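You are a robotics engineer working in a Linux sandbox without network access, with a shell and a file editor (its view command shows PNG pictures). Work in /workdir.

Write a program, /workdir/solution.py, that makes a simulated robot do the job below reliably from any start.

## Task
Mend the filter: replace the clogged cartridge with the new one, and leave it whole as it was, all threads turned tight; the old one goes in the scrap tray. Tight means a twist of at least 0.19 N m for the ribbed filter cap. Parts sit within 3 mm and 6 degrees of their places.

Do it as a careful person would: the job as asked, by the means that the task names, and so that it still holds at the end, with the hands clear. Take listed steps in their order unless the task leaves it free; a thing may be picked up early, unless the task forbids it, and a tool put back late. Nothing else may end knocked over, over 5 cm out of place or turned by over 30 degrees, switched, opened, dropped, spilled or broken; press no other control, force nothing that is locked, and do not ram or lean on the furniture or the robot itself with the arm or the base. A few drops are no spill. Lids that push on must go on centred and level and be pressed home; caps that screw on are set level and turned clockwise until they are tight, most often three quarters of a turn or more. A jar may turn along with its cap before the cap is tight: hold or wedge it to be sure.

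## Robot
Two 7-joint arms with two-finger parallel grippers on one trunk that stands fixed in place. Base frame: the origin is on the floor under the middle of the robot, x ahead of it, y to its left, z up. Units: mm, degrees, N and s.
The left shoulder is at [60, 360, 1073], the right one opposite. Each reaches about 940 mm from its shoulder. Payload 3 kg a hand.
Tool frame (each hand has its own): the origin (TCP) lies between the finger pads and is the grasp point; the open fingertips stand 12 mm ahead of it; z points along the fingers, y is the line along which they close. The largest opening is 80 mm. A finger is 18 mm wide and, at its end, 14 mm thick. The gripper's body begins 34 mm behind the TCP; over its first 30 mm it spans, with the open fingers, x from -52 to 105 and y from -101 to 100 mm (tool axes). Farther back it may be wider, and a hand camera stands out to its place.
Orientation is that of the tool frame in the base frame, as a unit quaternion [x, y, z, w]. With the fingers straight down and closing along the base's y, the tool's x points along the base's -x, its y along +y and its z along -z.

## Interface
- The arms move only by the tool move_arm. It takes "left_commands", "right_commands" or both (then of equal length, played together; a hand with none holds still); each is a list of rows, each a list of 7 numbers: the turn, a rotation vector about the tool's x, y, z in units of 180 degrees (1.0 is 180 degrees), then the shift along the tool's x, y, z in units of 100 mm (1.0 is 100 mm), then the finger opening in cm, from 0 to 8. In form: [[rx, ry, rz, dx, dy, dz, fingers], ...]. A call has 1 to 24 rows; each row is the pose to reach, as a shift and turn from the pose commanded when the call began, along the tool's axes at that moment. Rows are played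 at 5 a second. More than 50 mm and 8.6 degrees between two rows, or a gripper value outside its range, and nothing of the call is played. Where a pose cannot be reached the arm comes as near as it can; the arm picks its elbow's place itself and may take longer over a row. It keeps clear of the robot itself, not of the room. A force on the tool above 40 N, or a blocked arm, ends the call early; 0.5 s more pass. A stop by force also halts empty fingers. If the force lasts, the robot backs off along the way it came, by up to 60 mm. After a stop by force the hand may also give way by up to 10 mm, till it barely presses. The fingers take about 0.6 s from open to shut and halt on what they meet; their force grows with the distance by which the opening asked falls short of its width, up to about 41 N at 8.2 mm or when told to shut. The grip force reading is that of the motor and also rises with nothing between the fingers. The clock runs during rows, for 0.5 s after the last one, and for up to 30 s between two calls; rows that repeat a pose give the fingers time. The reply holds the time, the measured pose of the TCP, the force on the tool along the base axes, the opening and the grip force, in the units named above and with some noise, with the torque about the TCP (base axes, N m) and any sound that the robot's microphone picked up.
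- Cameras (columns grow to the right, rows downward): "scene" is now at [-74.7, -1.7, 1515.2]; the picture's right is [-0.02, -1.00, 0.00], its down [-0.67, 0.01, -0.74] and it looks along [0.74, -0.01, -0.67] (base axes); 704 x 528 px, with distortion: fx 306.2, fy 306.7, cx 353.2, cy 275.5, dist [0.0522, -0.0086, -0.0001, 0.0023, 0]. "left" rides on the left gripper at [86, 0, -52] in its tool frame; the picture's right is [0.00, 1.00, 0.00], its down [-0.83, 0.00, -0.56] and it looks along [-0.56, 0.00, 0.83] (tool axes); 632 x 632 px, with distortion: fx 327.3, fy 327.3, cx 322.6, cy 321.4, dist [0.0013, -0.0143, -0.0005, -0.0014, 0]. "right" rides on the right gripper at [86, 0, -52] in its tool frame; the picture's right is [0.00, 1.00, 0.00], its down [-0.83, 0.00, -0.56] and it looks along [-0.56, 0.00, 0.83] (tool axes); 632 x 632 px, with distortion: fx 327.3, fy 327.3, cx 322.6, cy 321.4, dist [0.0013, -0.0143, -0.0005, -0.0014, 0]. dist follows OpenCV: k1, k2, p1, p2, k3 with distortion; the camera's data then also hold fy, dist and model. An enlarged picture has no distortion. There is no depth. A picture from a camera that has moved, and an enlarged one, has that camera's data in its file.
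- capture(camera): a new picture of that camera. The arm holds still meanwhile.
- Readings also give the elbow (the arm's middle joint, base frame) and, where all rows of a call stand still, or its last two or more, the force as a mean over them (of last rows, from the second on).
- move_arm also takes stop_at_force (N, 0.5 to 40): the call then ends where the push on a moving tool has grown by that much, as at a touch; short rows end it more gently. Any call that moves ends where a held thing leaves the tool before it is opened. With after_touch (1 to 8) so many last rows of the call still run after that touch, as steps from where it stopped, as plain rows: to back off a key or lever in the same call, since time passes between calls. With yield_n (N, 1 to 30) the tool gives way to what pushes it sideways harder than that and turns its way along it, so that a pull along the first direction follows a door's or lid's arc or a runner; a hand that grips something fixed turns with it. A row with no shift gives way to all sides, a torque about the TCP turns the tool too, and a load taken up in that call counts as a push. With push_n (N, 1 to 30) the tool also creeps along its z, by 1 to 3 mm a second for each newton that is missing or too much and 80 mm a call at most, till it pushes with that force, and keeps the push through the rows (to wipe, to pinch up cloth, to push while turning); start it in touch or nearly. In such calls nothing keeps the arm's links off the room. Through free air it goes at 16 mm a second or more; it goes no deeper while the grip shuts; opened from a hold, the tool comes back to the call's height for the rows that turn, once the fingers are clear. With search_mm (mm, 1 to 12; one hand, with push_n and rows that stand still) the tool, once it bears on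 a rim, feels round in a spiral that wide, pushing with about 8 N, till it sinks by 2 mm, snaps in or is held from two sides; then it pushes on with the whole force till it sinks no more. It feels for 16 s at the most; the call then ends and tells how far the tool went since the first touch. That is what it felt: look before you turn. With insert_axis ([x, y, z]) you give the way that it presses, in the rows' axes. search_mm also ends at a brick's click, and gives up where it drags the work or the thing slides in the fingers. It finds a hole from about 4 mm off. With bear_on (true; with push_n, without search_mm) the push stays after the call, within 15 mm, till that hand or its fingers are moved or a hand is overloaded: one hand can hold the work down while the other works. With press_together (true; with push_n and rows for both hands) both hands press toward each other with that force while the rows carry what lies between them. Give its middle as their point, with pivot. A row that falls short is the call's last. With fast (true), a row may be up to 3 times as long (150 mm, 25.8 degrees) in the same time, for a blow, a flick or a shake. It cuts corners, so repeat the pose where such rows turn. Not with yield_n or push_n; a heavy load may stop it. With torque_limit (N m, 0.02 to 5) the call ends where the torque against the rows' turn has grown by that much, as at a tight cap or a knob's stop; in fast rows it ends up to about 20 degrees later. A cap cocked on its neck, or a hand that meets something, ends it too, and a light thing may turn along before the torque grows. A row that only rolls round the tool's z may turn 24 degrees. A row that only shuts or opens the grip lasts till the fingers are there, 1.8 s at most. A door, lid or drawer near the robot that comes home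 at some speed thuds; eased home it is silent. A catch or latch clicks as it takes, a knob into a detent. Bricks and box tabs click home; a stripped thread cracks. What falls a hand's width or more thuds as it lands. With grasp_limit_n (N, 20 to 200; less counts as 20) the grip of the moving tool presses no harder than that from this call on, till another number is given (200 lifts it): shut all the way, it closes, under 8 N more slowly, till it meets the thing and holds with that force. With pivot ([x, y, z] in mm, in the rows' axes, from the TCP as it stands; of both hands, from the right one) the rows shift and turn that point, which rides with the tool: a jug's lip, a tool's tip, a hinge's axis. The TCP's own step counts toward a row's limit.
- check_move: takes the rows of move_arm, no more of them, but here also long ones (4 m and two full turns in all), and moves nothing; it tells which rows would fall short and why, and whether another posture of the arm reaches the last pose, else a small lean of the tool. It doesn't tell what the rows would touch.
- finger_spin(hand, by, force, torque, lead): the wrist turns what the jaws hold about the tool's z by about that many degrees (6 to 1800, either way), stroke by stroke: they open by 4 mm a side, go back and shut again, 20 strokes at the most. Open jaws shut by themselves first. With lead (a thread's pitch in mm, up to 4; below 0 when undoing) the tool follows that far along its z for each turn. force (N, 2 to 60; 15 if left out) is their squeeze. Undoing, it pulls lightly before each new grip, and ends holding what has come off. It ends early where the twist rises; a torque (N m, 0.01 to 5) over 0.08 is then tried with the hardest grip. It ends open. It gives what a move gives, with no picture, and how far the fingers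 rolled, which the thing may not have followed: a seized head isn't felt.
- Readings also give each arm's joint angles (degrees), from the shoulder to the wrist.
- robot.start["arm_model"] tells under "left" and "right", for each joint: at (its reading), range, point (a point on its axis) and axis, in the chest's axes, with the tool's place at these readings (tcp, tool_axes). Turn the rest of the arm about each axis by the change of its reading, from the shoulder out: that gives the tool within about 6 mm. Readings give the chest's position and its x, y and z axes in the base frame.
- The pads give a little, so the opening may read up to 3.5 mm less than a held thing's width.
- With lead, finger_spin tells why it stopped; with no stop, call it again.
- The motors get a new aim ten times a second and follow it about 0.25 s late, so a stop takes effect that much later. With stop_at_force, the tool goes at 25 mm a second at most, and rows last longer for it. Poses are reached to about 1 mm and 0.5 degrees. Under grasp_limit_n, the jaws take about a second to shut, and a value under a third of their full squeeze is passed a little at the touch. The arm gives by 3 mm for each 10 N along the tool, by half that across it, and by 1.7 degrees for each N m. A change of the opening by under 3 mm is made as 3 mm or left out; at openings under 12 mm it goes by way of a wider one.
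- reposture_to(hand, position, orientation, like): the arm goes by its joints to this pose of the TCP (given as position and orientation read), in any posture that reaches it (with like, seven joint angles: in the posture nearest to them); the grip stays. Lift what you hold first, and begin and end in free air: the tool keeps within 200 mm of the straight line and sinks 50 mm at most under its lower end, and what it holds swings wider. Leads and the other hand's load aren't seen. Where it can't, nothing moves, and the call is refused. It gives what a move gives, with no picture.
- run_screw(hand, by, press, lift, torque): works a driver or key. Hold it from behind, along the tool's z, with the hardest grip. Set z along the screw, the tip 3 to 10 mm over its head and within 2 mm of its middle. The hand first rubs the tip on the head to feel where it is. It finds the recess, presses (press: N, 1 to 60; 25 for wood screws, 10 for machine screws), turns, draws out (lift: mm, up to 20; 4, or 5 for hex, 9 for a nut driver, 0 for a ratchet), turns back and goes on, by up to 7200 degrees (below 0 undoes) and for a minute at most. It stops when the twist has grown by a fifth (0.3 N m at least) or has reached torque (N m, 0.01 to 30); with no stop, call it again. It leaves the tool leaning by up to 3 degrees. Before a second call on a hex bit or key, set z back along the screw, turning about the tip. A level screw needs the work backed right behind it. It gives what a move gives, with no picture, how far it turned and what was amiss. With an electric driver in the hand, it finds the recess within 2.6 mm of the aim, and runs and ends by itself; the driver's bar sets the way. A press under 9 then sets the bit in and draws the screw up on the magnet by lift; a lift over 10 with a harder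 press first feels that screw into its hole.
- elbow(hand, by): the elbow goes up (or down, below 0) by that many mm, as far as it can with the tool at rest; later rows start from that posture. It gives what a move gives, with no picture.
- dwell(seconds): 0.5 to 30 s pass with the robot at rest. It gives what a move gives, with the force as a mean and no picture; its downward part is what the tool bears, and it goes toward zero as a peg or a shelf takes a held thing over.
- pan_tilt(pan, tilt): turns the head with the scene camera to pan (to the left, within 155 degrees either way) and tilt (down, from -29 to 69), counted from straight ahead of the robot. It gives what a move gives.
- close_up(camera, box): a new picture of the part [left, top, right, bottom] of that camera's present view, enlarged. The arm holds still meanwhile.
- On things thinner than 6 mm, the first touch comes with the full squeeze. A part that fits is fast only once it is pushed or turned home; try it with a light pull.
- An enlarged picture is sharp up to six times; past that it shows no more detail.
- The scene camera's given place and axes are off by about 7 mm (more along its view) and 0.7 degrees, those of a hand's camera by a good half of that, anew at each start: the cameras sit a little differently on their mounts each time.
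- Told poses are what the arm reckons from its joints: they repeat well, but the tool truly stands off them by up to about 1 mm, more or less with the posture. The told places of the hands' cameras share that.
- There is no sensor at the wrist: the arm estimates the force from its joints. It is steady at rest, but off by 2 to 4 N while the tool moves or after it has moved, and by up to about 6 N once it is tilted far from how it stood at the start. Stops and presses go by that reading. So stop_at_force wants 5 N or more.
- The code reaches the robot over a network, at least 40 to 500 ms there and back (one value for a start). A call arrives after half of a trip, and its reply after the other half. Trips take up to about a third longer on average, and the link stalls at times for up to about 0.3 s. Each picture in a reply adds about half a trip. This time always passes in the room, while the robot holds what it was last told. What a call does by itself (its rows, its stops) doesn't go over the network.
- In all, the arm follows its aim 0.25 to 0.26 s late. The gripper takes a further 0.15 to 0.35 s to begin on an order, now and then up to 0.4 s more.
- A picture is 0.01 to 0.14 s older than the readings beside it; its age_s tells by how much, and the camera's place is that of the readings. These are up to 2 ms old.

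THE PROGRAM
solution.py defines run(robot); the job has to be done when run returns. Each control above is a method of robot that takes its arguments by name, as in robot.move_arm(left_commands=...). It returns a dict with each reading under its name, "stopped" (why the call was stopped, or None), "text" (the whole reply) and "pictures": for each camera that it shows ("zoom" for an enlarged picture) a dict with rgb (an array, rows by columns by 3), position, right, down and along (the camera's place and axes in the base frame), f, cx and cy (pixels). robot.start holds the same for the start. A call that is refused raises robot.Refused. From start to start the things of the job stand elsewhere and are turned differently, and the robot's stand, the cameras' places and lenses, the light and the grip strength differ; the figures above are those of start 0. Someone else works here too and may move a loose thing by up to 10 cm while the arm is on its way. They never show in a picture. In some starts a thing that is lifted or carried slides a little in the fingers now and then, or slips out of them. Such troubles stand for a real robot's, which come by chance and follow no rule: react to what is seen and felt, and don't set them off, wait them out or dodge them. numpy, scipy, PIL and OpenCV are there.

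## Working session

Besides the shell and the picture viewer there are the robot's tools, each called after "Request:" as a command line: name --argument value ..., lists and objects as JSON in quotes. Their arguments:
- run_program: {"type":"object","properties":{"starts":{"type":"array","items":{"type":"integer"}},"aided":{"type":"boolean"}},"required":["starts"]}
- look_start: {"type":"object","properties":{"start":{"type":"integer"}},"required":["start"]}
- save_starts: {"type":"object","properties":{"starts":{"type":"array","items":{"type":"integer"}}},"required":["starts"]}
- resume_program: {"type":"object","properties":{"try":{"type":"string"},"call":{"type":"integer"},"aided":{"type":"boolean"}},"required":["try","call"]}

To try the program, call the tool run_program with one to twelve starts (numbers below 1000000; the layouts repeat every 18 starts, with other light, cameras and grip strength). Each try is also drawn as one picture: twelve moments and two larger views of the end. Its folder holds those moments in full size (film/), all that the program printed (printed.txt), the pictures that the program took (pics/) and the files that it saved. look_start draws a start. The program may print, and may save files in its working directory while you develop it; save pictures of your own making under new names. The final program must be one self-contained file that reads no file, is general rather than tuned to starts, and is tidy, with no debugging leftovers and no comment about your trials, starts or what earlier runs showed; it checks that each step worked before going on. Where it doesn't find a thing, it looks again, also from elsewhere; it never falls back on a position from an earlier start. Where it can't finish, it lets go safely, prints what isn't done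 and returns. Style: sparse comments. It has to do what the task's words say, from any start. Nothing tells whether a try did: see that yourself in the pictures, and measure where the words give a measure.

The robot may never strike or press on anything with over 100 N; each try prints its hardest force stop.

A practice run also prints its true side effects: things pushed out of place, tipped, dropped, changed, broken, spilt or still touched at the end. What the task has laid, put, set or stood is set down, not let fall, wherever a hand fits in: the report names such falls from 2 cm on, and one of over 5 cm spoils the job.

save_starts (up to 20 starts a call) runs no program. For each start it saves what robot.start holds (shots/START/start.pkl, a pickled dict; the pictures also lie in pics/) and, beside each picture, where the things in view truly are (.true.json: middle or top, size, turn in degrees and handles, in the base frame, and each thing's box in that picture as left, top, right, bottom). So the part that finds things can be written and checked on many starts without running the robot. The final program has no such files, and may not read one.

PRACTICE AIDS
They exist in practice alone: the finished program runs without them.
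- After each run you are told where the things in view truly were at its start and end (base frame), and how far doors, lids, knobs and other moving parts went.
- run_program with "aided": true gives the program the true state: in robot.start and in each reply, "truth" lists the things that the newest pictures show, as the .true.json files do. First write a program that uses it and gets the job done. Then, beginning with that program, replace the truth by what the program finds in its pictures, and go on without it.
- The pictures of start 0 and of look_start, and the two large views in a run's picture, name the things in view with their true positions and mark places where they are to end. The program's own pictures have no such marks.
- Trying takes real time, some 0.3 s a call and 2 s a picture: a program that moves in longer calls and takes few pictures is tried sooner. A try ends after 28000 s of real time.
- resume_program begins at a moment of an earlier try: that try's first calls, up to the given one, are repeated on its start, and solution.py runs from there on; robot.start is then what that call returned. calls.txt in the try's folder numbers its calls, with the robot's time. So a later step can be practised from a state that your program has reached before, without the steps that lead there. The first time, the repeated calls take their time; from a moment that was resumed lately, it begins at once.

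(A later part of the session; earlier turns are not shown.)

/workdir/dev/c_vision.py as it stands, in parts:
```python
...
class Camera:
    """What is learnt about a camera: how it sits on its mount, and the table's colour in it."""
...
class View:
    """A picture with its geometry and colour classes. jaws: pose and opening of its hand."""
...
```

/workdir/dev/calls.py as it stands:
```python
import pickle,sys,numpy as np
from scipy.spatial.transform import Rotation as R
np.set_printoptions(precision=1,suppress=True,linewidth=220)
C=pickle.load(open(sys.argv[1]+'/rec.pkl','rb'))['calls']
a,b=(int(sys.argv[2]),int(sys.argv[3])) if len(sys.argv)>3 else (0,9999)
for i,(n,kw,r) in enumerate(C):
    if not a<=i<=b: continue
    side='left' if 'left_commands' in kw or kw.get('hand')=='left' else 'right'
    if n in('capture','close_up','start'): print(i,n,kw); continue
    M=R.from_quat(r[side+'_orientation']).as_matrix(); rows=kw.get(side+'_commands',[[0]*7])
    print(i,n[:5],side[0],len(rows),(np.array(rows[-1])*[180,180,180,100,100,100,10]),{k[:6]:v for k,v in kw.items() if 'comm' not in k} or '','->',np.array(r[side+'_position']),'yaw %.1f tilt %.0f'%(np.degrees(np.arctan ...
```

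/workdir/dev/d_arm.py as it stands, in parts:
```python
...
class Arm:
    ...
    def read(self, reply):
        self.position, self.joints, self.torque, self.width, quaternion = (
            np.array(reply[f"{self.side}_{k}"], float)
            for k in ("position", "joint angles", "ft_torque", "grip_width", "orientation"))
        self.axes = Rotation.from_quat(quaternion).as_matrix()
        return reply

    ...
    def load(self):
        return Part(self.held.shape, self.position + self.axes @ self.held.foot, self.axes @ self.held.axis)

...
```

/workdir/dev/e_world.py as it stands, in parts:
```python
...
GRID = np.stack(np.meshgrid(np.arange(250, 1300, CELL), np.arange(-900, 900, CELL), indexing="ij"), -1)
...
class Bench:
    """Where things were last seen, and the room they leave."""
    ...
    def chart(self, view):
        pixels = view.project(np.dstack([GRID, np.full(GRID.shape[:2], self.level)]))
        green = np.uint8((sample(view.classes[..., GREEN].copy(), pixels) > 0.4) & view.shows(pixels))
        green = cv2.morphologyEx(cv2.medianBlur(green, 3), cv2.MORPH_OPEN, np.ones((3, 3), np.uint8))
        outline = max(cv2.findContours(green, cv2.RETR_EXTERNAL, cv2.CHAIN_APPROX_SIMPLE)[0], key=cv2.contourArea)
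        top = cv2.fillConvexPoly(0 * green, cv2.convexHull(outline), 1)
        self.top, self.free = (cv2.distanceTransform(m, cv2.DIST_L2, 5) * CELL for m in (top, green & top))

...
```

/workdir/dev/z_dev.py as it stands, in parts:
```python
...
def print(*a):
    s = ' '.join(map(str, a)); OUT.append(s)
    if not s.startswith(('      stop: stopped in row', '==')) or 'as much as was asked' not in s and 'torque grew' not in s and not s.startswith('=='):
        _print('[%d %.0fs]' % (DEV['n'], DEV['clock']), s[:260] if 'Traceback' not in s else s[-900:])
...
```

```bash
cd /workdir && grep -v "extra\|stroke\|slid " runs/016_start6/log.txt | cut -c1-170 | sed -n 8,75p; python3 dev/calls.py runs/016_start6 60 80 x | cut -c1-260
```

```text
 30   78s first   filter+++ [713. -41. 804.] 0* err [ 0.4 -0.1  2.3] 0* [0.75]
 32   83s study   filter+++ [713. -41. 804.] 0* err [ 0.3 -0.   2.2] 0* [0.73 0.72]
 32   83s seated  cap [713. -41. 884.] 0* err [0.3 0.  1.7] 0* [ 0.77  0.78  0.02  0.02 -6.3 ]
 32   83s TAKE_CAP_OFF 
 34   85s there   cap [713. -41. 884.] 0* err [0.2 0.1 1.6] 0* [ 0.77 -0.25 -0.08 -0.11]
 37   92s closed  53.0
 41  100s closed  54.3
 45  109s closed  54.3
 49  117s closed  54.3
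 53  126s closed  54.3
 57  135s closed  54.3
 61  143s closed  54.3
 65  152s closed  54.3
 67  156s pull    4.4
      stop: stopped in row 6 (right hand): the held thing left the tool; the commanded pose is now the measured one
Trouble: the cap slipped out of the fingers.
 77  179s first   filter++ [714. -40. 804.] 0* err [0.5 0.6 2.5] 0* [0.45 0.42 0.25]
 79  184s study   filter++ [713. -41. 803.] 0* err [0.4 0.4 0.7] 0* [0.4  0.37]
 81  190s first   filter [714. -40. 804.] 0* err [0.6 0.9 2.4] 0* [0.61]
 83  194s study   filter [713. -40. 804.] 0* err [0.5 0.5 1.6] 0* [0.56 0.49]
 83  194s seated  cap [713. -41. 882.] 0* err [ 0.1  0.7 -0.1] 0* [ 0.78  0.78 -0.41 -0.72 -7.44]
 87  208s first   filter+++ [713. -42. 805.] 0* err [-0.1 -0.7  2.8] 0* [0.74]
 89  213s study   filter+++ [713. -42. 805.] 0* err [ 0.  -1.   3.2] 0* [0.71 0.71]
 89  213s seated  cap [713. -42. 884.] 0* err [0.  0.  1.6] 0* [ 0.77  0.78  0.09  0.07 -7.38]
 89  213s TAKE_CAP_OFF 
 91  215s there   cap [713. -42. 883.] 0* err [-0.2  0.2  1.4] 0* [ 0.78 -0.33  0.05 -0.15]
 94  222s closed  52.9
 98  230s closed  54.2
102  239s closed  54.3
106  247s closed  54.3
110  256s closed  54.3
114  264s closed  54.2
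118  272s closed  53.9
122  281s closed  53.5
124  285s pull    3.4
      stop: stopped in row 2 (right hand): the force on the tool passed its limit at 40 N (the readings are from after the stop); the commanded pose is now the measured o
Trouble: the cap is stuck.
130  296s held    cap [ 760. -179.  899.] 1* err [-0.   0.   9.5] 0* [ 0.43 -0.03  1.16  0.34]
130  296s bare    [61. 63.]
132  299s held    cap [ 760. -179.  798.] 0* err [0.1 0.  1.1] 0* [ 0.75  0.22 -0.26  0.05]
      stop: stopped in row 9 (right hand): the force on the tool changed by as much as was asked; the commanded pose now lies on the row's line, as far along as the tool 
135  305s lowered cap [ 761. -179.  774.] 0* err [-0.4 -0.2  1.1] 0* [0.5  0.9  0.45]
143  322s first   filter++ [712. -41. 804.] 0* err [0.6 0.8 1.6] 0* [0.65]
145  327s study   filter++ [712. -41. 803.] 0* err [0.7 0.9 0.8] 0* [0.6  0.58]
145  327s seated  stopper [712. -41. 897.] 0* err [0.7 1.  0.5] 0* [ 0.74  0.71 -0.04  0.14 -0.24]
145  327s seated  old car [712. -40. 837.] 1* err [0.9 0.5 0.3] 0* [ 0.3   0.37 -0.14  1.62  0.01]
145  327s SCRAP_OLD 
147  330s there   old car+ [711. -40. 837.] 1* err [0.3 1.1 0.1] 0* [ 0.64 -0.51  0.33 -0.23]
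149  335s closed  33.4
155  346s held    old car+ [721. 218. 924.] 1* err [ 0.6  0.8 -0.2] 1* [ 0.67  1.33 -0.83 -0.35]
155  346s bare    [62. 62.]
157  348s held    old car+ [720. 217. 824.] 0* err [ 0.4  0.7 -1.3] 0* [ 0.71 -0.52 -0.44 -0.22]
      stop: stopped in row 10 (left hand): the force on the tool changed by as much as was asked; the commanded pose now lies on the row's line, as far along as the tool 
160  355s lowered old car+ [721. 217. 797.] 0* err [ 1.   0.4 -0.8] 0* [ 1.37 -0.16 -1.54]
163  359s there   old car+ [721. 218. 797.] 0* err [ 0.8  0.6 -0.8] 0* [ 0.74 -0.53  0.11 -0.03]
      stop: stopped in row 15 (left hand): the arm was blocked; the commanded pose is now the measured one
Trouble: the left arm was stopped.
      stop: stopped in row 3 (left hand): the arm was blocked; the commanded pose is now the measured one
Trouble: the left arm was stopped.
      stop: stopped in row 2 (left hand): the arm was blocked (forearm on something outside); the commanded pose is now the measured one
Trouble: the left arm was stopped.
      stop: stopped in row 4 (left hand): the arm was blocked; the commanded pose is now the measured one
Trouble: the left arm was stopped.
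178  385s first   filter [711. -41. 803.] 0* err [0.1 1.  0.7] 0* [0.71]
180  390s study   filter [711. -42. 803.] 0* err [0.4 0.5 1.4] 0* [0.67 0.66]
180  390s INSERT_NEW 
182  394s first   new car [ 652. -261.  795.] 0* err [-0.   0.6  0.6] 0* [0.81]
184  399s study   new car [ 652. -262.  795.] 0* err [0.1 0.2 1.1] 0* [0.8  0.81]
60 move_ r 8 [  0.    0.  149.9   0.    0.    0.   75.5]  -> [713.2 -40.5 906.3] yaw 7.3 tilt 0 w 75.3 F [2.8, 1.0, -0.4] Tz 0.06  
61 move_ r 2 [0. 0. 0. 0. 0. 0. 0.] {'grasp_': 200} -> [713.4 -41.5 906.1] yaw 7.5 tilt 0 w 54.3 F [2.2, 1.3, -0.5] Tz -0.03  
62 move_ r 10 [  -0.    -0.  -150.    -0.    -0.    -1.2    0. ]  -> [713.  -41.3 907.5] yaw 157.3 tilt 0 w 54.3 F [0.6, -0.5, -0.3] Tz 0.06  
63 move_ r 2 [ 0.   0.   0.   0.   0.   0.  75.5]  -> [713.  -41.3 907.4] yaw 157.2 tilt 0 w 75.3 F [1.6, 0.5, -0.8] Tz -0.01  
64 move_ r 8 [  0.    0.  149.7   0.    0.    0.   75.5]  -> [713.3 -40.9 906.7] yaw 7.5 tilt 0 w 75.3 F [2.3, 0.9, -0.1] Tz 0.05  
65 move_ r 2 [0. 0. 0. 0. 0. 0. 0.] {'grasp_': 200} -> [713.5 -41.4 906.8] yaw 7.6 tilt 0 w 54.3 F [1.9, 1.1, -0.3] Tz 0.06  
66 move_ r 10 [  -0.    -0.  -150.    -0.    -0.    -1.2    0. ]  -> [712.9 -41.2 907.9] yaw 157.6 tilt 0 w 54.3 F [2.1, 1.1, -1.6] Tz 0.09  
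67 move_ r 5 [-0. -0.  0. -0. -0. -4.  0.]  -> [712.9 -41.4 912.3] yaw 157.6 tilt 0 w 54.3 F [1.5, 0.9, -1.6] Tz -0.09  
68 move_ r 6 [ -0.  -0.   0.  -0.  -0. -12.   0.] {'stop_a': 12} -> [713.  -41.1 924.4] yaw 157.6 tilt 0 w 54.3 F [2.2, 1.2, -1.8] Tz -0.24  
69 move_ r 6 [ -0.   -0.    0.   -0.    0.1 -50.    0. ]  -> [713.5 -41.3 974. ] yaw 157.6 tilt 0 w 38.6 F [3.2, 0.4, -1.0] Tz 0.11  stopped in row 6 (right hand):
70 move_ r 2 [ 0.   0.   0.   0.   0.   0.  53.6]  -> [713.6 -41.4 974.1] yaw 157.5 tilt 0 w 54.1 F [3.6, 0.8, -1.1] Tz 0.08  
71 move_ r 4 [-0.  -0.   0.   0.   0.  -5.  53.6]  -> [713.4 -41.5 978.7] yaw 157.5 tilt 0 w 54.1 F [3.1, 1.5, -0.8] Tz -0.14  
72 move_ r 24 [   0.1   -0.2  108.  -118.   277.7  -95.6   53.6]  -> [ 498.3 -252.9 1074.8] yaw 49.5 tilt 0 w 54.1 F [2.3, 0.8, 0.0] Tz -0.07  
73 move_ r 12 [ -0.   -0.   49.6 137.9  12.1 -44.6  53.6]  -> [ 399.8 -349.4 1120. ] yaw 0.1 tilt 0 w 54.1 F [3.7, 0.3, -2.4] Tz -0.13  
74 capture {'camera': 'scene'}
75 move_ l 24 [   0.1   -0.   108.  -303.  -378.7  148.2   80. ]  -> [703.2 -28.2 971.3] yaw -108.0 tilt 0 w 80.0 F [-0.6, -0.1, 0.5] Tz -0.28  
76 move_ l 4 [ 0.  -0.1  3.6 -9.  13.6  4.8 80. ]  -> [713.2 -40.8 966.1] yaw -111.6 tilt 0 w 80.0 F [-2.3, -0.5, 0.5] Tz 0.03  
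77 capture {'camera': 'left'}
78 move_ l 19 [ -0.    0.  -80.1   0.6   0.  -15.4  80. ]  -> [714.2 -40.2 981.7] yaw -31.3 tilt 0 w 80.0 F [-1.4, 0.4, -0.2] Tz 0.01  
79 capture {'camera': 'left'}
80 move_ l 19 [ 0.   0.  80.1  0.  -0.8 60.  80. ]  -> [712.8 -40.9 922.3] yaw -111.3 tilt 0 w 80.0 F [-0.1, -0.2, 1.6] Tz -0.05  
```

```bash
cd /workdir && grep -v "extra\|stroke\|slid \|closed" runs/016_start10/log.txt | cut -c1-170 | sed -n '/PUT_CAP_ON/,$p' | head -40; python3 - <<'E'
import pickle,numpy as np
for i in range(36):
    s=pickle.load(open(f'/workdir/shots/{i}/start.pkl','rb'))
    if i<18: print(i,np.round(s['left_position']),np.round(s['left_elbow']),np.round(s['right_position']),np.round(s['right_elbow']))
E
```

```text
165  353s PUT_CAP_ON 
167  357s first   cap [ 701. -149.  775.] 0* err [ 0.7 -0.4  1.7] 0* [0.79]
169  361s study   cap [ 701. -149.  775.] 0* err [ 0.6 -0.5  1.8] 0* [0.77 0.78]
171  363s there   cap [ 701. -149.  775.] 0* err [ 46.6 -51.1   1.8] 0* [ 0.   -0.02  0.39  0.01]
Trouble: the cap has moved.
175  372s first   filter++ [739.  26. 804.] 0* err [ 1.  -0.6  1.6] 0* [0.71]
177  377s study   filter++ [739.  26. 804.] 0* err [ 1.2 -1.2  2.4] 0* [0.61 0.67]
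177  377s seated  stopper [740.  26. 898.] 1* err [ 0.7 -0.8  1.7] 0* [ 0.75  0.75  0.42  0.05 -0.68]
177  377s seated  new car [739.  25. 839.] 2* err [ 0.  -2.2  1.9] 0* [ 0.48  0.55 -0.85 -3.04  0.04]
177  377s PUT_CAP_ON 
179  381s first   cap [655. -99. 775.] 0* err [ 1.  -0.7  1.6] 0* [0.29 0.78 0.7  0.5  0.26 0.24 0.17]
181  383s first   cap [655. -99. 775.] 0* err [ 0.6 -0.8  2.1] 0* [0.79]
183  388s study   cap [655. -99. 775.] 0* err [ 0.6 -0.9  2.1] 0* [0.77 0.78]
185  390s there   cap [654. -99. 775.] 0* err [ 0.2 -1.2  1.9] 0* [ 0.78 -0.27 -0.28 -0.21]
193  405s held    cap [739.  26. 957.] 0* err [ 0.7 -0.3  1.5] 0* [ 0.74 -0.34 -0.91 -0.35]
193  405s there   filter++ [739.  26. 804.] 0* err [ 1.1 -1.1  2.3] 0* [ 0.62 -0.05  0.11 -0.13]
      stop: stopped in row 6 (right hand): the force on the tool changed by as much as was asked; the commanded pose now lies on the row's line, as far along as the tool 
196  412s lowered cap [739.  26. 892.] 0* err [ 0.7 -1.   1.4] 0* [-0.36  0.09 -0.42]
200  420s first   filter+++ [739.  26. 805.] 0* err [ 0.9 -1.1  2.6] 0* [0.77]
202  425s study   filter+++ [739.  26. 805.] 0* err [ 0.9 -1.   2.6] 0* [0.75 0.71]
202  425s seated  cap [739.  26. 893.] 0* err [ 0.8 -1.   1.7] 0* [ 0.76  0.75  0.01 -0.03  2.28]
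202  425s TIGHTEN 
204  427s there   cap [739.  26. 893.] 0* err [ 0.6 -0.8  1.6] 0* [ 0.76 -0.24  0.14 -0.02]
      stop: stopped in row 12 (right hand): the torque grew by the amount asked; the commanded pose is now the measured one
240  512s twist   0.43
241  513s twist   1.09
245  518s first   filter+++ [739.  26. 804.] 0* err [ 1.1 -1.3  2.3] 0* [0.77]
247  522s study   filter+++ [739.  26. 804.] 0* err [ 1.  -1.1  2.2] 0* [0.74 0.72]
247  522s seated  cap [739.  26. 884.] 0* err [ 1.  -1.1  1.6] 0* [ 0.77  0.77  0.12 -0.06 -6.31]
247  522s CHECK   
252  534s first   old car [673. 369. 797.] 0* err [ 0.7 -0.5 -0.9] 0* [0.79]
254  538s study   old car [673. 369. 798.] 0* err [ 0.6  0.1 -0.4] 0* [0.77 0.73]
The filter is mended.
cpu 15.443666017 clock 542.6
0 [ 673.  145. 1114.] [ 223.  311. 1352.] [ 433. -305. 1071.] [ -29. -359. 1387.]
1 [ 536.  128. 1126.] [ 108.  334. 1395.] [ 509. -346. 1139.] [  32. -363. 1398.]
2 [ 631.  293. 1064.] [ 169.  348. 1380.] [ 496. -229. 1098.] [  42. -349. 1399.]
3 [ 659.  190. 1127.] [ 199.  325. 1367.] [ 575. -291. 1144.] [ 101. -352. 1397.]
4 [ 570.  232. 1115.] [ 110.  345. 1395.] [ 494. -188. 1057.] [  66. -348. 1399.]
5 [ 644.  200. 1151.] [ 181.  330. 1375.] [ 512. -349. 1075.] [  50. -361. 1399.]
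6 [ 565.  150. 1069.] [ 136.  328. 1389.] [ 532. -226. 1104.] [  77. -348. 1399.]
7 [ 579.  249. 1084.] [ 122.  345. 1393.] [ 450. -252. 1137.] [ -15. -362. 1391.]
8 [ 505.  263. 1155.] [  35.  354. 1399.] [ 647. -262. 1147.] [ 174. -343. 1379.]
9 [ 635.  274. 1092.] [ 168.  345. 1381.] [ 605. -306. 1092.] [ 138. -352. 1390.]
10 [ 470.  228. 1118.] [  13.  355. 1396.] [ 602. -174. 1110.] [ 153. -329. 1385.]
11 [ 582.  273. 1138.] [ 111.  349. 1395.] [ 605. -300. 1104.] [ 135. -351. 1391.]
12 [ 569.  105. 1061.] [ 155.  315. 1382.] [ 465. -398. 1103.] [  -5. -354. 1393.]
13 [ 533.  250. 1085.] [  78.  349. 1399.] [ 601. -196. 1136.] [ 143. -335. 1388.]
14 [ 556.  330. 1088.] [  90.  355. 1398.] [ 547. -133. 1090.] [ 122. -330. 1392.]
15 [ 618.  156. 1072.] [ 178.  319. 1375.] [ 482. -295. 1059.] [  28. -355. 1398.]
16 [ 569.  209. 1118.] [ 114.  342. 1395.] [ 493. -269. 1132.] [  24. -356. 1398.]
17 [ 561.  277. 1095.] [  98.  351. 1397.] [ 564. -219. 1076.] [ 116. -342. 1394.]
```

```bash
cd /workdir && python3 dev/calls.py runs/016_start6 90 133 | cut -c1-220; python3 - <<'E'
import pickle,numpy as np
C=pickle.load(open('/workdir/runs/016_start6/rec.pkl','rb'))['calls']
for i in (67,68,69,70,124,125,126,127):
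    print(i,[l for l in C[i][2]['text'].split('\n') if not l.startswith(('left','chest','head','right_j','right_el','right_or'))])
for i,(n,k,r) in enumerate(C[:135]):
    for t in r.get('truth',[]):
        if t['name']=='ribbed filter cap' and i>28: print(i,t.get('centre'),t.get('turn'),t.get('tilt'), [k for k in t if k not in('centre','name','box')] if i<31 else '')
E
```

```text
90 move_ r 4 [-0.   0.  -0.  -0.1 -0.1 42.7 75.5]  -> [713.2 -42.  944. ] yaw 25.9 tilt 0 w 75.1 F [2.2, 2.5, 0.3] Tz 0.1 [15 39 13 80 -9 61  5] 
91 capture {'camera': 'right'}
92 move_ r 13 [-0.   0.  -0.   0.   0.1 45.1 75.5] {'stop_a': 9} -> [713.5 -41.7 898.7] yaw 25.9 tilt 0 w 75.1 F [1.4, 1.5, 1.1] Tz 0.26 [ 14  43  14  81 -12  56   6] 
93 move_ r 3 [ 0.   0.  23.6  0.   0.   0.  75.5]  -> [713.4 -41.6 898.7] yaw 2.3 tilt 0 w 75.1 F [1.7, 0.6, -0.2] Tz -0.04 [18 42 10 81 -8 56 28] 
94 move_ r 2 [0. 0. 0. 0. 0. 0. 0.] {'grasp_': 200} -> [713.5 -41.8 898.5] yaw 2.4 tilt 0 w 52.9 F [1.7, 0.7, -0.2] Tz -0.04 [18 42 10 81 -8 56 28] 
95 move_ r 10 [  -0.    -0.  -150.    -0.    -0.    -1.2    0. ]  -> [713.  -41.8 899.9] yaw 152.2 tilt 0 w 52.9 F [2.1, 1.5, -1.6] Tz 0.01 [   0   48   34   80  -29   60 -111] 
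96 move_ r 2 [ 0.   0.   0.   0.   0.   0.  75.5]  -> [713.  -41.9 899.8] yaw 152.2 tilt 0 w 75.9 F [2.2, 1.0, -1.2] Tz 0.01 [   0   48   34   80  -29   60 -111] 
97 move_ r 8 [  0.    0.  141.4   0.    0.    0.   75.5]  -> [713.3 -41.7 900.3] yaw 10.7 tilt 0 w 75.9 F [3.2, 1.6, -0.9] Tz -0.06 [17 42 11 81 -9 56 20] 
98 move_ r 2 [0. 0. 0. 0. 0. 0. 0.] {'grasp_': 200} -> [713.1 -41.6 900. ] yaw 10.8 tilt 0 w 54.2 F [2.8, 1.5, -1.2] Tz -0.11 [17 42 11 81 -9 56 20] 
99 move_ r 10 [  -0.    -0.  -150.    -0.    -0.    -1.2    0. ]  -> [713.6 -41.4 901.1] yaw 160.9 tilt 0 w 54.2 F [1.2, 1.1, -1.5] Tz -0.08 [  -1   49   37   80  -31   61 -119] 
100 move_ r 2 [ 0.   0.   0.   0.   0.   0.  75.5]  -> [713.5 -41.4 901.1] yaw 160.9 tilt 0 w 75.2 F [1.3, 1.0, -1.1] Tz -0.09 [  -1   49   37   80  -31   61 -118] 
101 move_ r 8 [  0.    0.  148.9   0.    0.    0.   75.5]  -> [713.4 -41.5 901.3] yaw 12.0 tilt 0 w 75.2 F [0.7, 2.0, -0.6] Tz -0.02 [17 42 11 81 -9 56 18] 
102 move_ r 2 [0. 0. 0. 0. 0. 0. 0.] {'grasp_': 200} -> [713.4 -41.7 901.1] yaw 12.1 tilt 0 w 54.3 F [0.6, 2.0, -0.4] Tz -0.04 [17 42 11 81 -9 56 18] 
103 move_ r 10 [  -0.    -0.  -150.    -0.    -0.    -1.2    0. ]  -> [713.1 -41.4 902.1] yaw 162.1 tilt 0 w 54.3 F [2.2, 1.1, -0.6] Tz 0.05 [  -1   49   37   80  -31   61 -120] 
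104 move_ r 2 [ 0.   0.   0.   0.   0.   0.  75.5]  -> [713.1 -41.5 902.1] yaw 161.9 tilt 0 w 75.3 F [2.2, 1.2, -0.1] Tz 0.03 [  -1   49   37   80  -31   61 -119] 
105 move_ r 8 [  0.    0.  149.9   0.    0.    0.   75.5]  -> [713.3 -41.7 902.2] yaw 12.0 tilt 0 w 75.3 F [1.5, 1.5, -0.8] Tz 0.05 [17 42 11 81 -8 57 18] 
106 move_ r 2 [0. 0. 0. 0. 0. 0. 0.] {'grasp_': 200} -> [713.6 -41.5 902. ] yaw 12.1 tilt 0 w 54.3 F [0.8, 0.7, -1.0] Tz 0.01 [17 42 11 80 -9 57 18] 
107 move_ r 10 [  -0.    -0.  -150.    -0.    -0.    -1.2    0. ]  -> [712.9 -41.7 903.4] yaw 162.1 tilt 0 w 54.3 F [2.3, 1.4, -1.6] Tz -0.11 [   0   48   37   80  -31   61 -120] 
108 move_ r 2 [ 0.   0.   0.   0.   0.   0.  75.5]  -> [712.9 -41.6 903.3] yaw 162.1 tilt 0 w 75.3 F [2.3, 1.5, -1.2] Tz -0.11 [   0   48   37   80  -31   61 -120] 
109 move_ r 8 [  0.    0.  150.4   0.    0.    0.   75.5]  -> [713.4 -41.7 903.4] yaw 11.8 tilt 0 w 75.3 F [2.3, 1.9, 0.5] Tz -0.05 [ 16  42  12  81 -10  57  19] 
110 move_ r 2 [0. 0. 0. 0. 0. 0. 0.] {'grasp_': 200} -> [713.5 -41.6 903.4] yaw 11.7 tilt 0 w 54.3 F [2.8, 1.5, 0.1] Tz -0.08 [ 16  42  12  81 -10  57  19] 
111 move_ r 10 [  -0.    -0.  -150.    -0.    -0.    -1.2    0. ]  -> [712.9 -41.8 903.9] yaw 161.7 tilt 0 w 54.3 F [0.7, 0.9, -1.5] Tz 0.08 [   0   48   36   80  -30   61 -120] 
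112 move_ r 2 [ 0.   0.   0.   0.   0.   0.  75.5]  -> [712.9 -41.5 905. ] yaw 161.7 tilt 0 w 75.3 F [1.4, 0.0, -1.4] Tz 0.06 [   0   48   36   80  -30   61 -120] 
113 move_ r 8 [  0.    0.  150.2   0.    0.    0.   75.5]  -> [713.8 -41.9 905. ] yaw 11.4 tilt 0 w 75.3 F [1.8, 0.9, 0.8] Tz -0.01 [16 42 12 81 -9 57 19] 
114 move_ r 2 [0. 0. 0. 0. 0. 0. 0.] {'grasp_': 200} -> [713.5 -41.7 904.8] yaw 11.5 tilt 0 w 54.2 F [1.5, 0.7, 0.5] Tz -0.02 [16 42 12 81 -9 57 19] 
115 move_ r 10 [  -0.    -0.  -150.    -0.    -0.    -1.2    0. ]  -> [713.3 -42.  905.5] yaw 161.6 tilt 0 w 54.2 F [0.6, 0.3, -1.7] Tz -0.03 [  -1   48   37   80  -31   61 -119] 
116 move_ r 2 [ 0.   0.   0.   0.   0.   0.  75.5]  -> [713.3 -41.5 905.6] yaw 161.6 tilt 0 w 75.2 F [0.7, 0.3, -1.2] Tz -0.03 [  -1   48   37   80  -31   61 -119] 
117 move_ r 8 [  0.    0.  149.8   0.    0.    0.   75.5]  -> [713.5 -41.5 905.8] yaw 11.8 tilt 0 w 75.2 F [1.4, 0.7, -0.9] Tz -0.12 [17 42 11 81 -9 57 18] 
118 move_ r 2 [0. 0. 0. 0. 0. 0. 0.] {'grasp_': 200} -> [713.6 -41.8 905.9] yaw 11.9 tilt 0 w 53.9 F [1.5, 0.9, -1.1] Tz -0.02 [17 42 11 81 -9 57 18] 
119 move_ r 10 [  -0.    -0.  -150.    -0.    -0.    -1.2    0. ]  -> [713.4 -42.2 906.8] yaw 161.6 tilt 0 w 53.8 F [0.8, 1.2, 0.1] Tz 0.03 [  -1   48   37   79  -30   61 -120] 
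120 move_ r 2 [ 0.   0.   0.   0.   0.   0.  75.5]  -> [713.3 -42.2 906.8] yaw 161.6 tilt 0 w 75.8 F [0.8, 1.3, 0.6] Tz 0.03 [  -1   48   37   80  -30   61 -120] 
121 move_ r 8 [  0.    0.  150.1   0.    0.    0.   75.5]  -> [714.  -41.6 907.4] yaw 11.3 tilt 0 w 75.8 F [2.8, -0.3, 0.1] Tz -0.01 [16 42 12 81 -9 57 19] 
122 move_ r 2 [0. 0. 0. 0. 0. 0. 0.] {'grasp_': 200} -> [713.4 -41.7 907.3] yaw 11.4 tilt 0 w 53.5 F [3.2, -0.3, 0.1] Tz -0.01 [16 42 12 81 -9 57 19] 
123 move_ r 10 [  -0.    -0.  -150.    -0.    -0.    -1.2    0. ]  -> [713.6 -41.9 908.4] yaw 161.5 tilt 0 w 53.5 F [0.9, 0.8, -1.3] Tz 0.04 [   0   48   36   79  -30   61 -120] 
124 move_ r 5 [-0. -0.  0.  0. -0. -4.  0.]  -> [713.6 -41.8 911.8] yaw 161.5 tilt 0 w 53.5 F [1.0, 1.6, -2.2] Tz -0.1 [   0   48   36   79  -30   62 -120] 
125 move_ r 6 [ -0.  -0.   0.   0.  -0. -12.   0.] {'stop_a': 12} -> [713.1 -42.1 914.4] yaw 161.5 tilt 0 w 54.2 F [0.7, 0.8, -1.6] Tz -0.16 [   0   47   36   80  -30   62 -120] stopped in row 2 (right hand):
126 move_ r 8 [ -0.   -0.    0.    0.1   0.1 -63.6   0. ]  -> [713.6 -41.6 978. ] yaw 161.5 tilt 0 w 54.2 F [3.4, 1.0, -2.9] Tz -0.27 [  -1   43   38   77  -27   68 -121] 
127 move_ r 4 [-0.  -0.   0.   0.   0.  -4.9  0. ]  -> [713.4 -41.8 982.3] yaw 161.5 tilt 0 w 54.2 F [2.9, 1.4, -3.2] Tz -0.09 [  -1   43   38   76  -27   69 -121] 
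128 move_ r 20 [ -0.1  -0.4  86.8  88.6 116.5   0.4   0. ]  -> [ 760.6 -180.4  982.2] yaw 74.8 tilt 0 w 54.2 F [1.9, 1.3, -1.0] Tz 0.05 [ -2  38  22  79 -14  65 -52] 
129 move_ r 5 [-0.1 -0.   0.   0.2 -0.  69.8  0. ]  -> [ 759.9 -180.2  912.4] yaw 74.8 tilt 0 w 54.2 F [1.7, 1.4, -1.2] Tz 0.08 [ -1  42  21  82 -16  58 -51] 
130 capture {'camera': 'right'}
131 move_ r 6 [ 0.4  0.5  0.   0.6 -0.1 91.8  0. ]  -> [ 759.9 -179.7  820.3] yaw 74.7 tilt 0 w 54.1 F [2.1, 0.2, -1.0] Tz 0.06 [  0  50  18  82 -18  50 -50] 
132 capture {'camera': 'right'}
133 move_ r 4 [-0.   0.   0.   0.1  0.1  4.9  0. ]  -> [ 760.2 -180.3  815.6] yaw 74.7 tilt 0 w 54.1 F [2.9, 0.4, -1.4] Tz 0.14 [  0  51  18  81 -19  50 -50] 
67 ['clock: 156.5', 'right_position: [712.9, -41.4, 912.3]', 'right_wrist_force: [1.5, 0.9, -1.6]', 'right_mean force: [1.42, 0.89, -1.62]', 'right_ft_torque: [-0.03, 0.17, -0.09]', 'right_grip_width: 54.3', 'right_grip_force: 44.6', "right joints allow a turn about the tool's z of: [260.0, -100.0]"]
68 ['clock: 158.4', 'right_position: [713.0, -41.1, 924.4]', 'right_wrist_force: [2.2, 1.2, -1.8]', 'right_mean force: [2.12, 1.13, -1.75]', 'right_ft_torque: [-0.02, 0.31, -0.24]', 'right_grip_width: 54.3', 'right_grip_force: 45.1', "right joints allow a turn about the tool's z of: [260.0, -100.0]"]
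69 ['clock: 160.0', 'right_position: [713.5, -41.3, 974.0]', 'right_wrist_force: [3.2, 0.4, -1.0]', 'right_mean force: [3.53, 0.5, -0.79]', 'right_ft_torque: [0.1, 0.33, 0.11]', 'right_grip_width: 38.6', 'right_grip_force: 0.0', "right joints allow a turn about the tool's z of: [260.0, -100.0]", 'stopped in row 6 (right hand): the held thing left the tool; the commanded pose is now the measured one']
70 ['clock: 161.7', 'right_position: [713.6, -41.4, 974.1]', 'right_wrist_force: [3.6, 0.8, -1.1]', 'right_mean force: [3.61, 0.77, -1.05]', 'right_ft_torque: [0.1, 0.29, 0.08]', 'right_grip_width: 54.1', 'right_grip_force: 0.0', "right joints allow a turn about the tool's z of: [260.0, -100.0]"]
124 ['clock: 285.1', 'right_position: [713.6, -41.8, 911.8]', 'right_wrist_force: [1.0, 1.6, -2.2]', 'right_mean force: [0.97, 1.59, -2.22]', 'right_ft_torque: [-0.09, 0.1, -0.1]', 'right_grip_width: 53.5', 'right_grip_force: 44.5', "right joints allow a turn about the tool's z of: [260.0, -100.0]"]
125 ['clock: 286.2', 'right_position: [713.1, -42.1, 914.4]', 'right_wrist_force: [0.7, 0.8, -1.6]', 'right_ft_torque: [-0.2, 0.1, -0.16]', 'right_grip_width: 54.2', 'right_grip_force: 45.0', "right joints allow a turn about the tool's z of: [260.0, -100.0]", 'stops so far: 1, the hardest at 40 N', 'stopped in row 2 (right hand): the force on the tool passed its limit at 40 N (the readings are from after the stop); the commanded pose is now the measured one']
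126 ['clock: 288.4', 'right_position: [713.6, -41.6, 978.0]', 'right_wrist_force: [3.4, 1.0, -2.9]', 'right_mean force: [3.31, 0.95, -2.73]', 'right_ft_torque: [-0.03, 0.38, -0.27]', 'right_grip_width: 54.2', 'right_grip_force: 45.0', "right joints allow a turn about the tool's z of: [260.0, -90.0]", 'stops so far: 1, the hardest at 40 N']
127 ['clock: 290.1', 'right_position: [713.4, -41.8, 982.3]', 'right_wrist_force: [2.9, 1.4, -3.2]', 'right_mean force: [2.85, 1.39, -3.12]', 'right_ft_torque: [0.0, 0.3, -0.09]', 'right_grip_width: 54.2', 'right_grip_force: 44.8', "right joints allow a turn about the tool's z of: [260.0, -90.0]", 'stops so far: 1, the hardest at 40 N']
29 [713.0, -41.0, 882.0] None 0 ['size', 'yaw', 'tilt', 'foot_top_z']
30 [713.0, -41.0, 882.0] None 0 ['size', 'yaw', 'tilt', 'foot_top_z']
31 [713.0, -41.0, 882.0] None 0 
32 [713.0, -41.0, 882.0] None 0 
33 [713.0, -41.0, 882.0] None 0 
34 [713.0, -41.0, 882.0] None 0 
35 [713.0, -41.0, 882.0] None 0 
36 [713.0, -41.0, 882.0] None 0 
37 [713.0, -41.0, 882.0] None 0 
38 [713.0, -41.0, 883.0] None 0 
39 [713.0, -41.0, 883.0] None 0 
40 [713.0, -41.0, 883.0] None 0 
41 [713.0, -41.0, 883.0] None 0 
42 [713.0, -41.0, 885.0] None 0 
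43 [713.0, -41.0, 885.0] None 0 
44 [713.0, -41.0, 885.0] None 0 
45 [713.0, -41.0, 885.0] None 0 
46 [713.0, -41.0, 886.0] None 0 
47 [713.0, -41.0, 886.0] None 0 
48 [713.0, -41.0, 886.0] None 0 
49 [713.0, -41.0, 886.0] None 0 
50 [713.0, -41.0, 887.0] None 0 
51 [713.0, -41.0, 887.0] None 0 
52 [713.0, -41.0, 887.0] None 0 
53 [713.0, -41.0, 887.0] None 0 
54 [713.0, -41.0, 889.0] None 0 
55 [713.0, -41.0, 889.0] None 0 
56 [713.0, -41.0, 889.0] None 0 
57 [713.0, -41.0, 888.0] None 0 
58 [713.0, -41.0, 890.0] None 0 
59 [713.0, -41.0, 890.0] None 0 
60 [713.0, -41.0, 890.0] None 0 
61 [713.0, -41.0, 890.0] None 0 
62 [713.0, -41.0, 891.0] None 0 
63 [713.0, -41.0, 891.0] None 0 
64 [713.0, -41.0, 891.0] None 0 
65 [713.0, -41.0, 891.0] None 0 
66 [713.0, -41.0, 892.0] None 0 
67 [713.0, -41.0, 896.0] None 0 
68 [713.0, -41.0, 909.0] None 0 
69 [713.0, -42.0, 882.0] None 0 
70 [713.0, -42.0, 882.0] None 0 
71 [713.0, -42.0, 882.0] None 0 
72 [713.0, -42.0, 882.0] None 0 
73 [713.0, -42.0, 882.0] None 0 
74 [713.0, -42.0, 882.0] None 0 
75 [713.0, -42.0, 882.0] None 0 
76 [713.0, -42.0, 882.0] None 0 
77 [713.0, -42.0, 882.0] None 0 
78 [713.0, -42.0, 882.0] None 0 
79 [713.0, -42.0, 882.0] None 0 
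80 [713.0, -42.0, 882.0] None 0 
81 [713.0, -42.0, 882.0] None 0 
82 [713.0, -42.0, 882.0] None 0 
83 [713.0, -42.0, 882.0] None 0 
84 [713.0, -42.0, 882.0] None 0 
85 [713.0, -42.0, 882.0] None 0 
86 [713.0, -42.0, 882.0] None 0 
87 [713.0, -42.0, 882.0] None 0 
88 [713.0, -42.0, 882.0] None 0 
89 [713.0, -42.0, 882.0] None 0 
90 [713.0, -42.0, 882.0] None 0 
91 [713.0, -42.0, 882.0] None 0 
92 [713.0, -42.0, 882.0] None 0 
93 [713.0, -42.0, 882.0] None 0 
94 [713.0, -41.0, 882.0] None 0 
95 [714.0, -42.0, 883.0] None 0 
96 [713.0, -42.0, 882.0] None 0 
97 [713.0, -42.0, 882.0] None 0 
98 [713.0, -41.0, 882.0] None 0 
99 [714.0, -42.0, 883.0] None 0 
100 [714.0, -42.0, 882.0] None 0 
101 [714.0, -42.0, 882.0] None 0 
102 [714.0, -41.0, 882.0] None 0 
103 [713.0, -41.0, 883.0] None 0 
104 [713.0, -42.0, 882.0] None 0 
105 [713.0, -42.0, 882.0] None 0 
106 [713.0, -41.0, 882.0] None 0 
107 [713.0, -42.0, 884.0] None 1 
108 [713.0, -42.0, 882.0] None 0 
109 [713.0, -42.0, 882.0] None 0 
110 [713.0, -41.0, 882.0] None 0 
111 [714.0, -42.0, 883.0] None 0 
112 [713.0, -42.0, 882.0] None 0 
113 [713.0, -42.0, 882.0] None 0 
114 [713.0, -41.0, 882.0] None 0 
115 [713.0, -42.0, 883.0] None 0 
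116 [713.0, -42.0, 882.0] None 0 
117 [713.0, -42.0, 882.0] None 0 
118 [713.0, -42.0, 882.0] None 0 
119 [714.0, -42.0, 883.0] None 0 
120 [713.0, -42.0, 882.0] None 0 
121 [713.0, -42.0, 882.0] None 0 
122 [713.0, -42.0, 882.0] None 0 
123 [714.0, -42.0, 883.0] None 0 
124 [714.0, -41.0, 887.0] None 0 
125 [713.0, -42.0, 891.0] None 0 
126 [713.0, -41.0, 955.0] None 0 
127 [713.0, -41.0, 959.0] None 0 
128 [761.0, -180.0, 959.0] None 0 
129 [760.0, -179.0, 889.0] None 0 
130 [760.0, -179.0, 889.0] None 0 
131 [760.0, -179.0, 797.0] None 0 
132 [760.0, -179.0, 797.0] None 0 
133 [760.0, -180.0, 792.0] None 0 
134 [760.0, -180.0, 779.0] None 0 
```

```bash
cd /workdir && grep "^13[02] " runs/016_start6/log.txt | grep -v extra| cut -c1-170; cat dev/tv.py; ls runs/016_start6/pics | sed -n 20,50p | tr '\n' ' '
```

```text
130  296s held    cap [ 760. -179.  899.] 1* err [-0.   0.   9.5] 0* [ 0.43 -0.03  1.16  0.34]
130  296s slid    cap [ 760. -179.  890.] 1* err [-0.1 -0.1  1.2] 0* [ 0.76 -0.06  0.85 -7.99]
130  296s bare    [61. 63.]
132  299s held    cap [ 760. -179.  798.] 0* err [0.1 0.  1.1] 0* [ 0.75  0.22 -0.26  0.05]
132  299s slid    cap [ 760. -179.  798.] 0* err [ 0.1 -0.   1.1] 0* [ 0.76  0.22 -0.3   0.06]
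import pickle,sys,time
for f in ('a_head','b_shapes','c_vision'): exec(open(f'/workdir/dev/{f}.py').read())
np.set_printoptions(precision=2,suppress=True,linewidth=160)
def overlay(view,rgb,parts,others=(),k=1):
    im=cv2.resize(rgb,None,fx=k,fy=k,interpolation=cv2.INTER_CUBIC).copy()
    for part in parts:
        e=view.edges(part,[o for o in list(others)+list(parts) if o is not part])
        for p,o in zip(view.project(e.points),e.outer):
            cv2.circle(im,tuple(np.int32(((p+.5)*k-.5)*16)),16,(255,255,0) if o else (255,0,255),-1,cv2.LINE_AA,4)
    return im
def sheet(ims,cols=3,out='/tmp/m.png',size=None):
    if size: ims=[cv2.resize(i,(size,int(size*i.shape[0]/i.shape[1])),interpolation=cv2.INTER_AREA) for i in ims]
    h=max(i.shape[0] for i in ims); w=max(i.shape[1] for i in ims); rows=-(-len(ims)//cols)
    M=np.zeros((h*rows,w*cols,3),np.uint8)
    for k,i in enumerate(ims): M[h*(k//cols):h*(k//cols)+i.shape[0],w*(k%cols):w*(k%cols)+i.shape[1]]=i
    cv2.imwrite(out,M[...,::-1])
def classimg(v):
    return np.uint8(np.clip(v.classes@np.array([[0,0,255],[200,200,200],[200,110,0],[120,0,120],[255,0,0],[0,110,0]]),0,255))
023_left.png 025_left.json 025_left.png 029_left.json 029_left.png 032_left.json 032_left.png 034_left.json 034_left.png 037_scene.json 037_scene.png 040_right.json 040_right.png 042_right.json 042_right.png 045_right.json 045_right.png 097_scene.json 097_scene.png 100_left.json 100_left.png 103_left.json 103_left.png 105_left.json 105_left.png 108_left.json 108_left.png 113_right.json 113_right.png 115_right.json 115_right.png 
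```

Request:
run_program --starts '[5]' --aided true

```text
start 5: the program ran to its end; ended at 538 s after 258 calls; force stops 0; side effects: none; picture: runs/017_start5/film.png
truly, at the start (base frame, mm): washer filter body middle [643.0, -162.0, 802.0], turned -126.0 degrees; cartridge middle [483.0, -85.0, 794.0], turned 154.0 degrees; ribbed filter cap middle [643.0, -162.0, 882.0], turned -126.0 degrees; clogged cartridge middle [643.0, -162.0, 837.0], turned -126.0 degrees; scrap tray top [570.0, 210.0, 744.0], turned -90.0 degrees; scrap tray middle [570.0, 210.0, 757.0], turned -90.0 degrees
truly, at the end (base frame, mm): washer filter body middle [643.0, -160.0, 802.0], turned -125.0 degrees; cartridge middle [643.0, -160.0, 837.0], turned 134.0 degrees; ribbed filter cap middle [643.0, -160.0, 882.0], turned -125.0 degrees; clogged cartridge middle [573.0, 220.0, 798.0], turned -105.0 degrees; scrap tray top [570.0, 210.0, 744.0], turned -90.0 degrees; scrap tray middle [570.0, 210.0, 757.0], turned -90.0 degrees
[175 364s] Trouble: the cap has moved.
[258 538s]       stop: stopped in row 9 (left hand): the arm was blocked; the commanded pose is now the measured one
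[258 538s]       extra 258 {'the left forearm leant on something, up to 28 N': '', 'stops so far': 1}
[258 538s] Trouble: the left arm was stopped.
[258 538s] The filter is mended.
[258 538s] cpu 16.253232978 clock 538.3
```

```bash
cd /workdir && cat > dev/t5.py <<'E'
import pickle,json,glob
for f in ('a_head','b_shapes','c_vision','d_arm','e_world'): exec(open(f'/workdir/dev/{f}.py').read())
np.set_printoptions(precision=0,suppress=True,linewidth=160)
for i in range(18):
    s=pickle.load(open(f'/workdir/shots/{i}/start.pkl','rb'))
    v=View(Camera('scene'),s['pictures']['scene']); b=Bench(); b.chart(v)
    P=GRID[b.top>0]; t=json.load(open(glob.glob(f'/workdir/shots/{i}/pics/*scene.true.json')[0]))
    t=t if isinstance(t,list) else t.get('things',t)
    tr=[x for x in t if x['name']=='scrap tray']
    print(i,P.min(0),P.max(0),[x.get('centre',x.get('top')) for x in tr][:1])
E
python3 dev/t5.py
```

```text
0 [ 465. -675.] [1175.  500.] [[670.0, 260.0, 744.0]]
1 [ 405. -685.] [1115.  510.] [[620.0, 260.0, 744.0]]
2 [ 495. -720.] [1205.  455.] [[720.0, 210.0, 744.0]]
3 [ 525. -715.] [1295.  510.] [[720.0, 260.0, 744.0]]
4 [ 495. -605.] [1200.  570.] [[720.0, 310.0, 744.0]]
5 [ 380. -730.] [1145.  505.] [[570.0, 210.0, 744.0]]
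6 [ 535. -780.] [1295.  460.] [[720.0, 210.0, 744.0]]
7 [ 385. -625.] [1135.  585.] [[570.0, 310.0, 744.0]]
8 [ 425. -725.] [1175.  490.] [[620.0, 210.0, 744.0]]
9 [ 540. -570.] [1255.  615.] [[770.0, 360.0, 744.0]]
10 [ 455. -580.] [1185.  620.] [[670.0, 360.0, 744.0]]
11 [ 460. -670.] [1170.  500.] [[670.0, 260.0, 744.0]]
12 [ 425. -735.] [1165.  470.] [[620.0, 210.0, 744.0]]
13 [ 390. -610.] [1105.  565.] [[620.0, 310.0, 744.0]]
14 [ 455. -615.] [1180.  565.] [[670.0, 310.0, 744.0]]
15 [ 415. -750.] [1145.  465.] [[620.0, 210.0, 744.0]]
16 [ 515. -730.] [1275.  485.] [[720.0, 210.0, 744.0]]
17 [ 510. -585.] [1235.  615.] [[720.0, 360.0, 744.0]]
```

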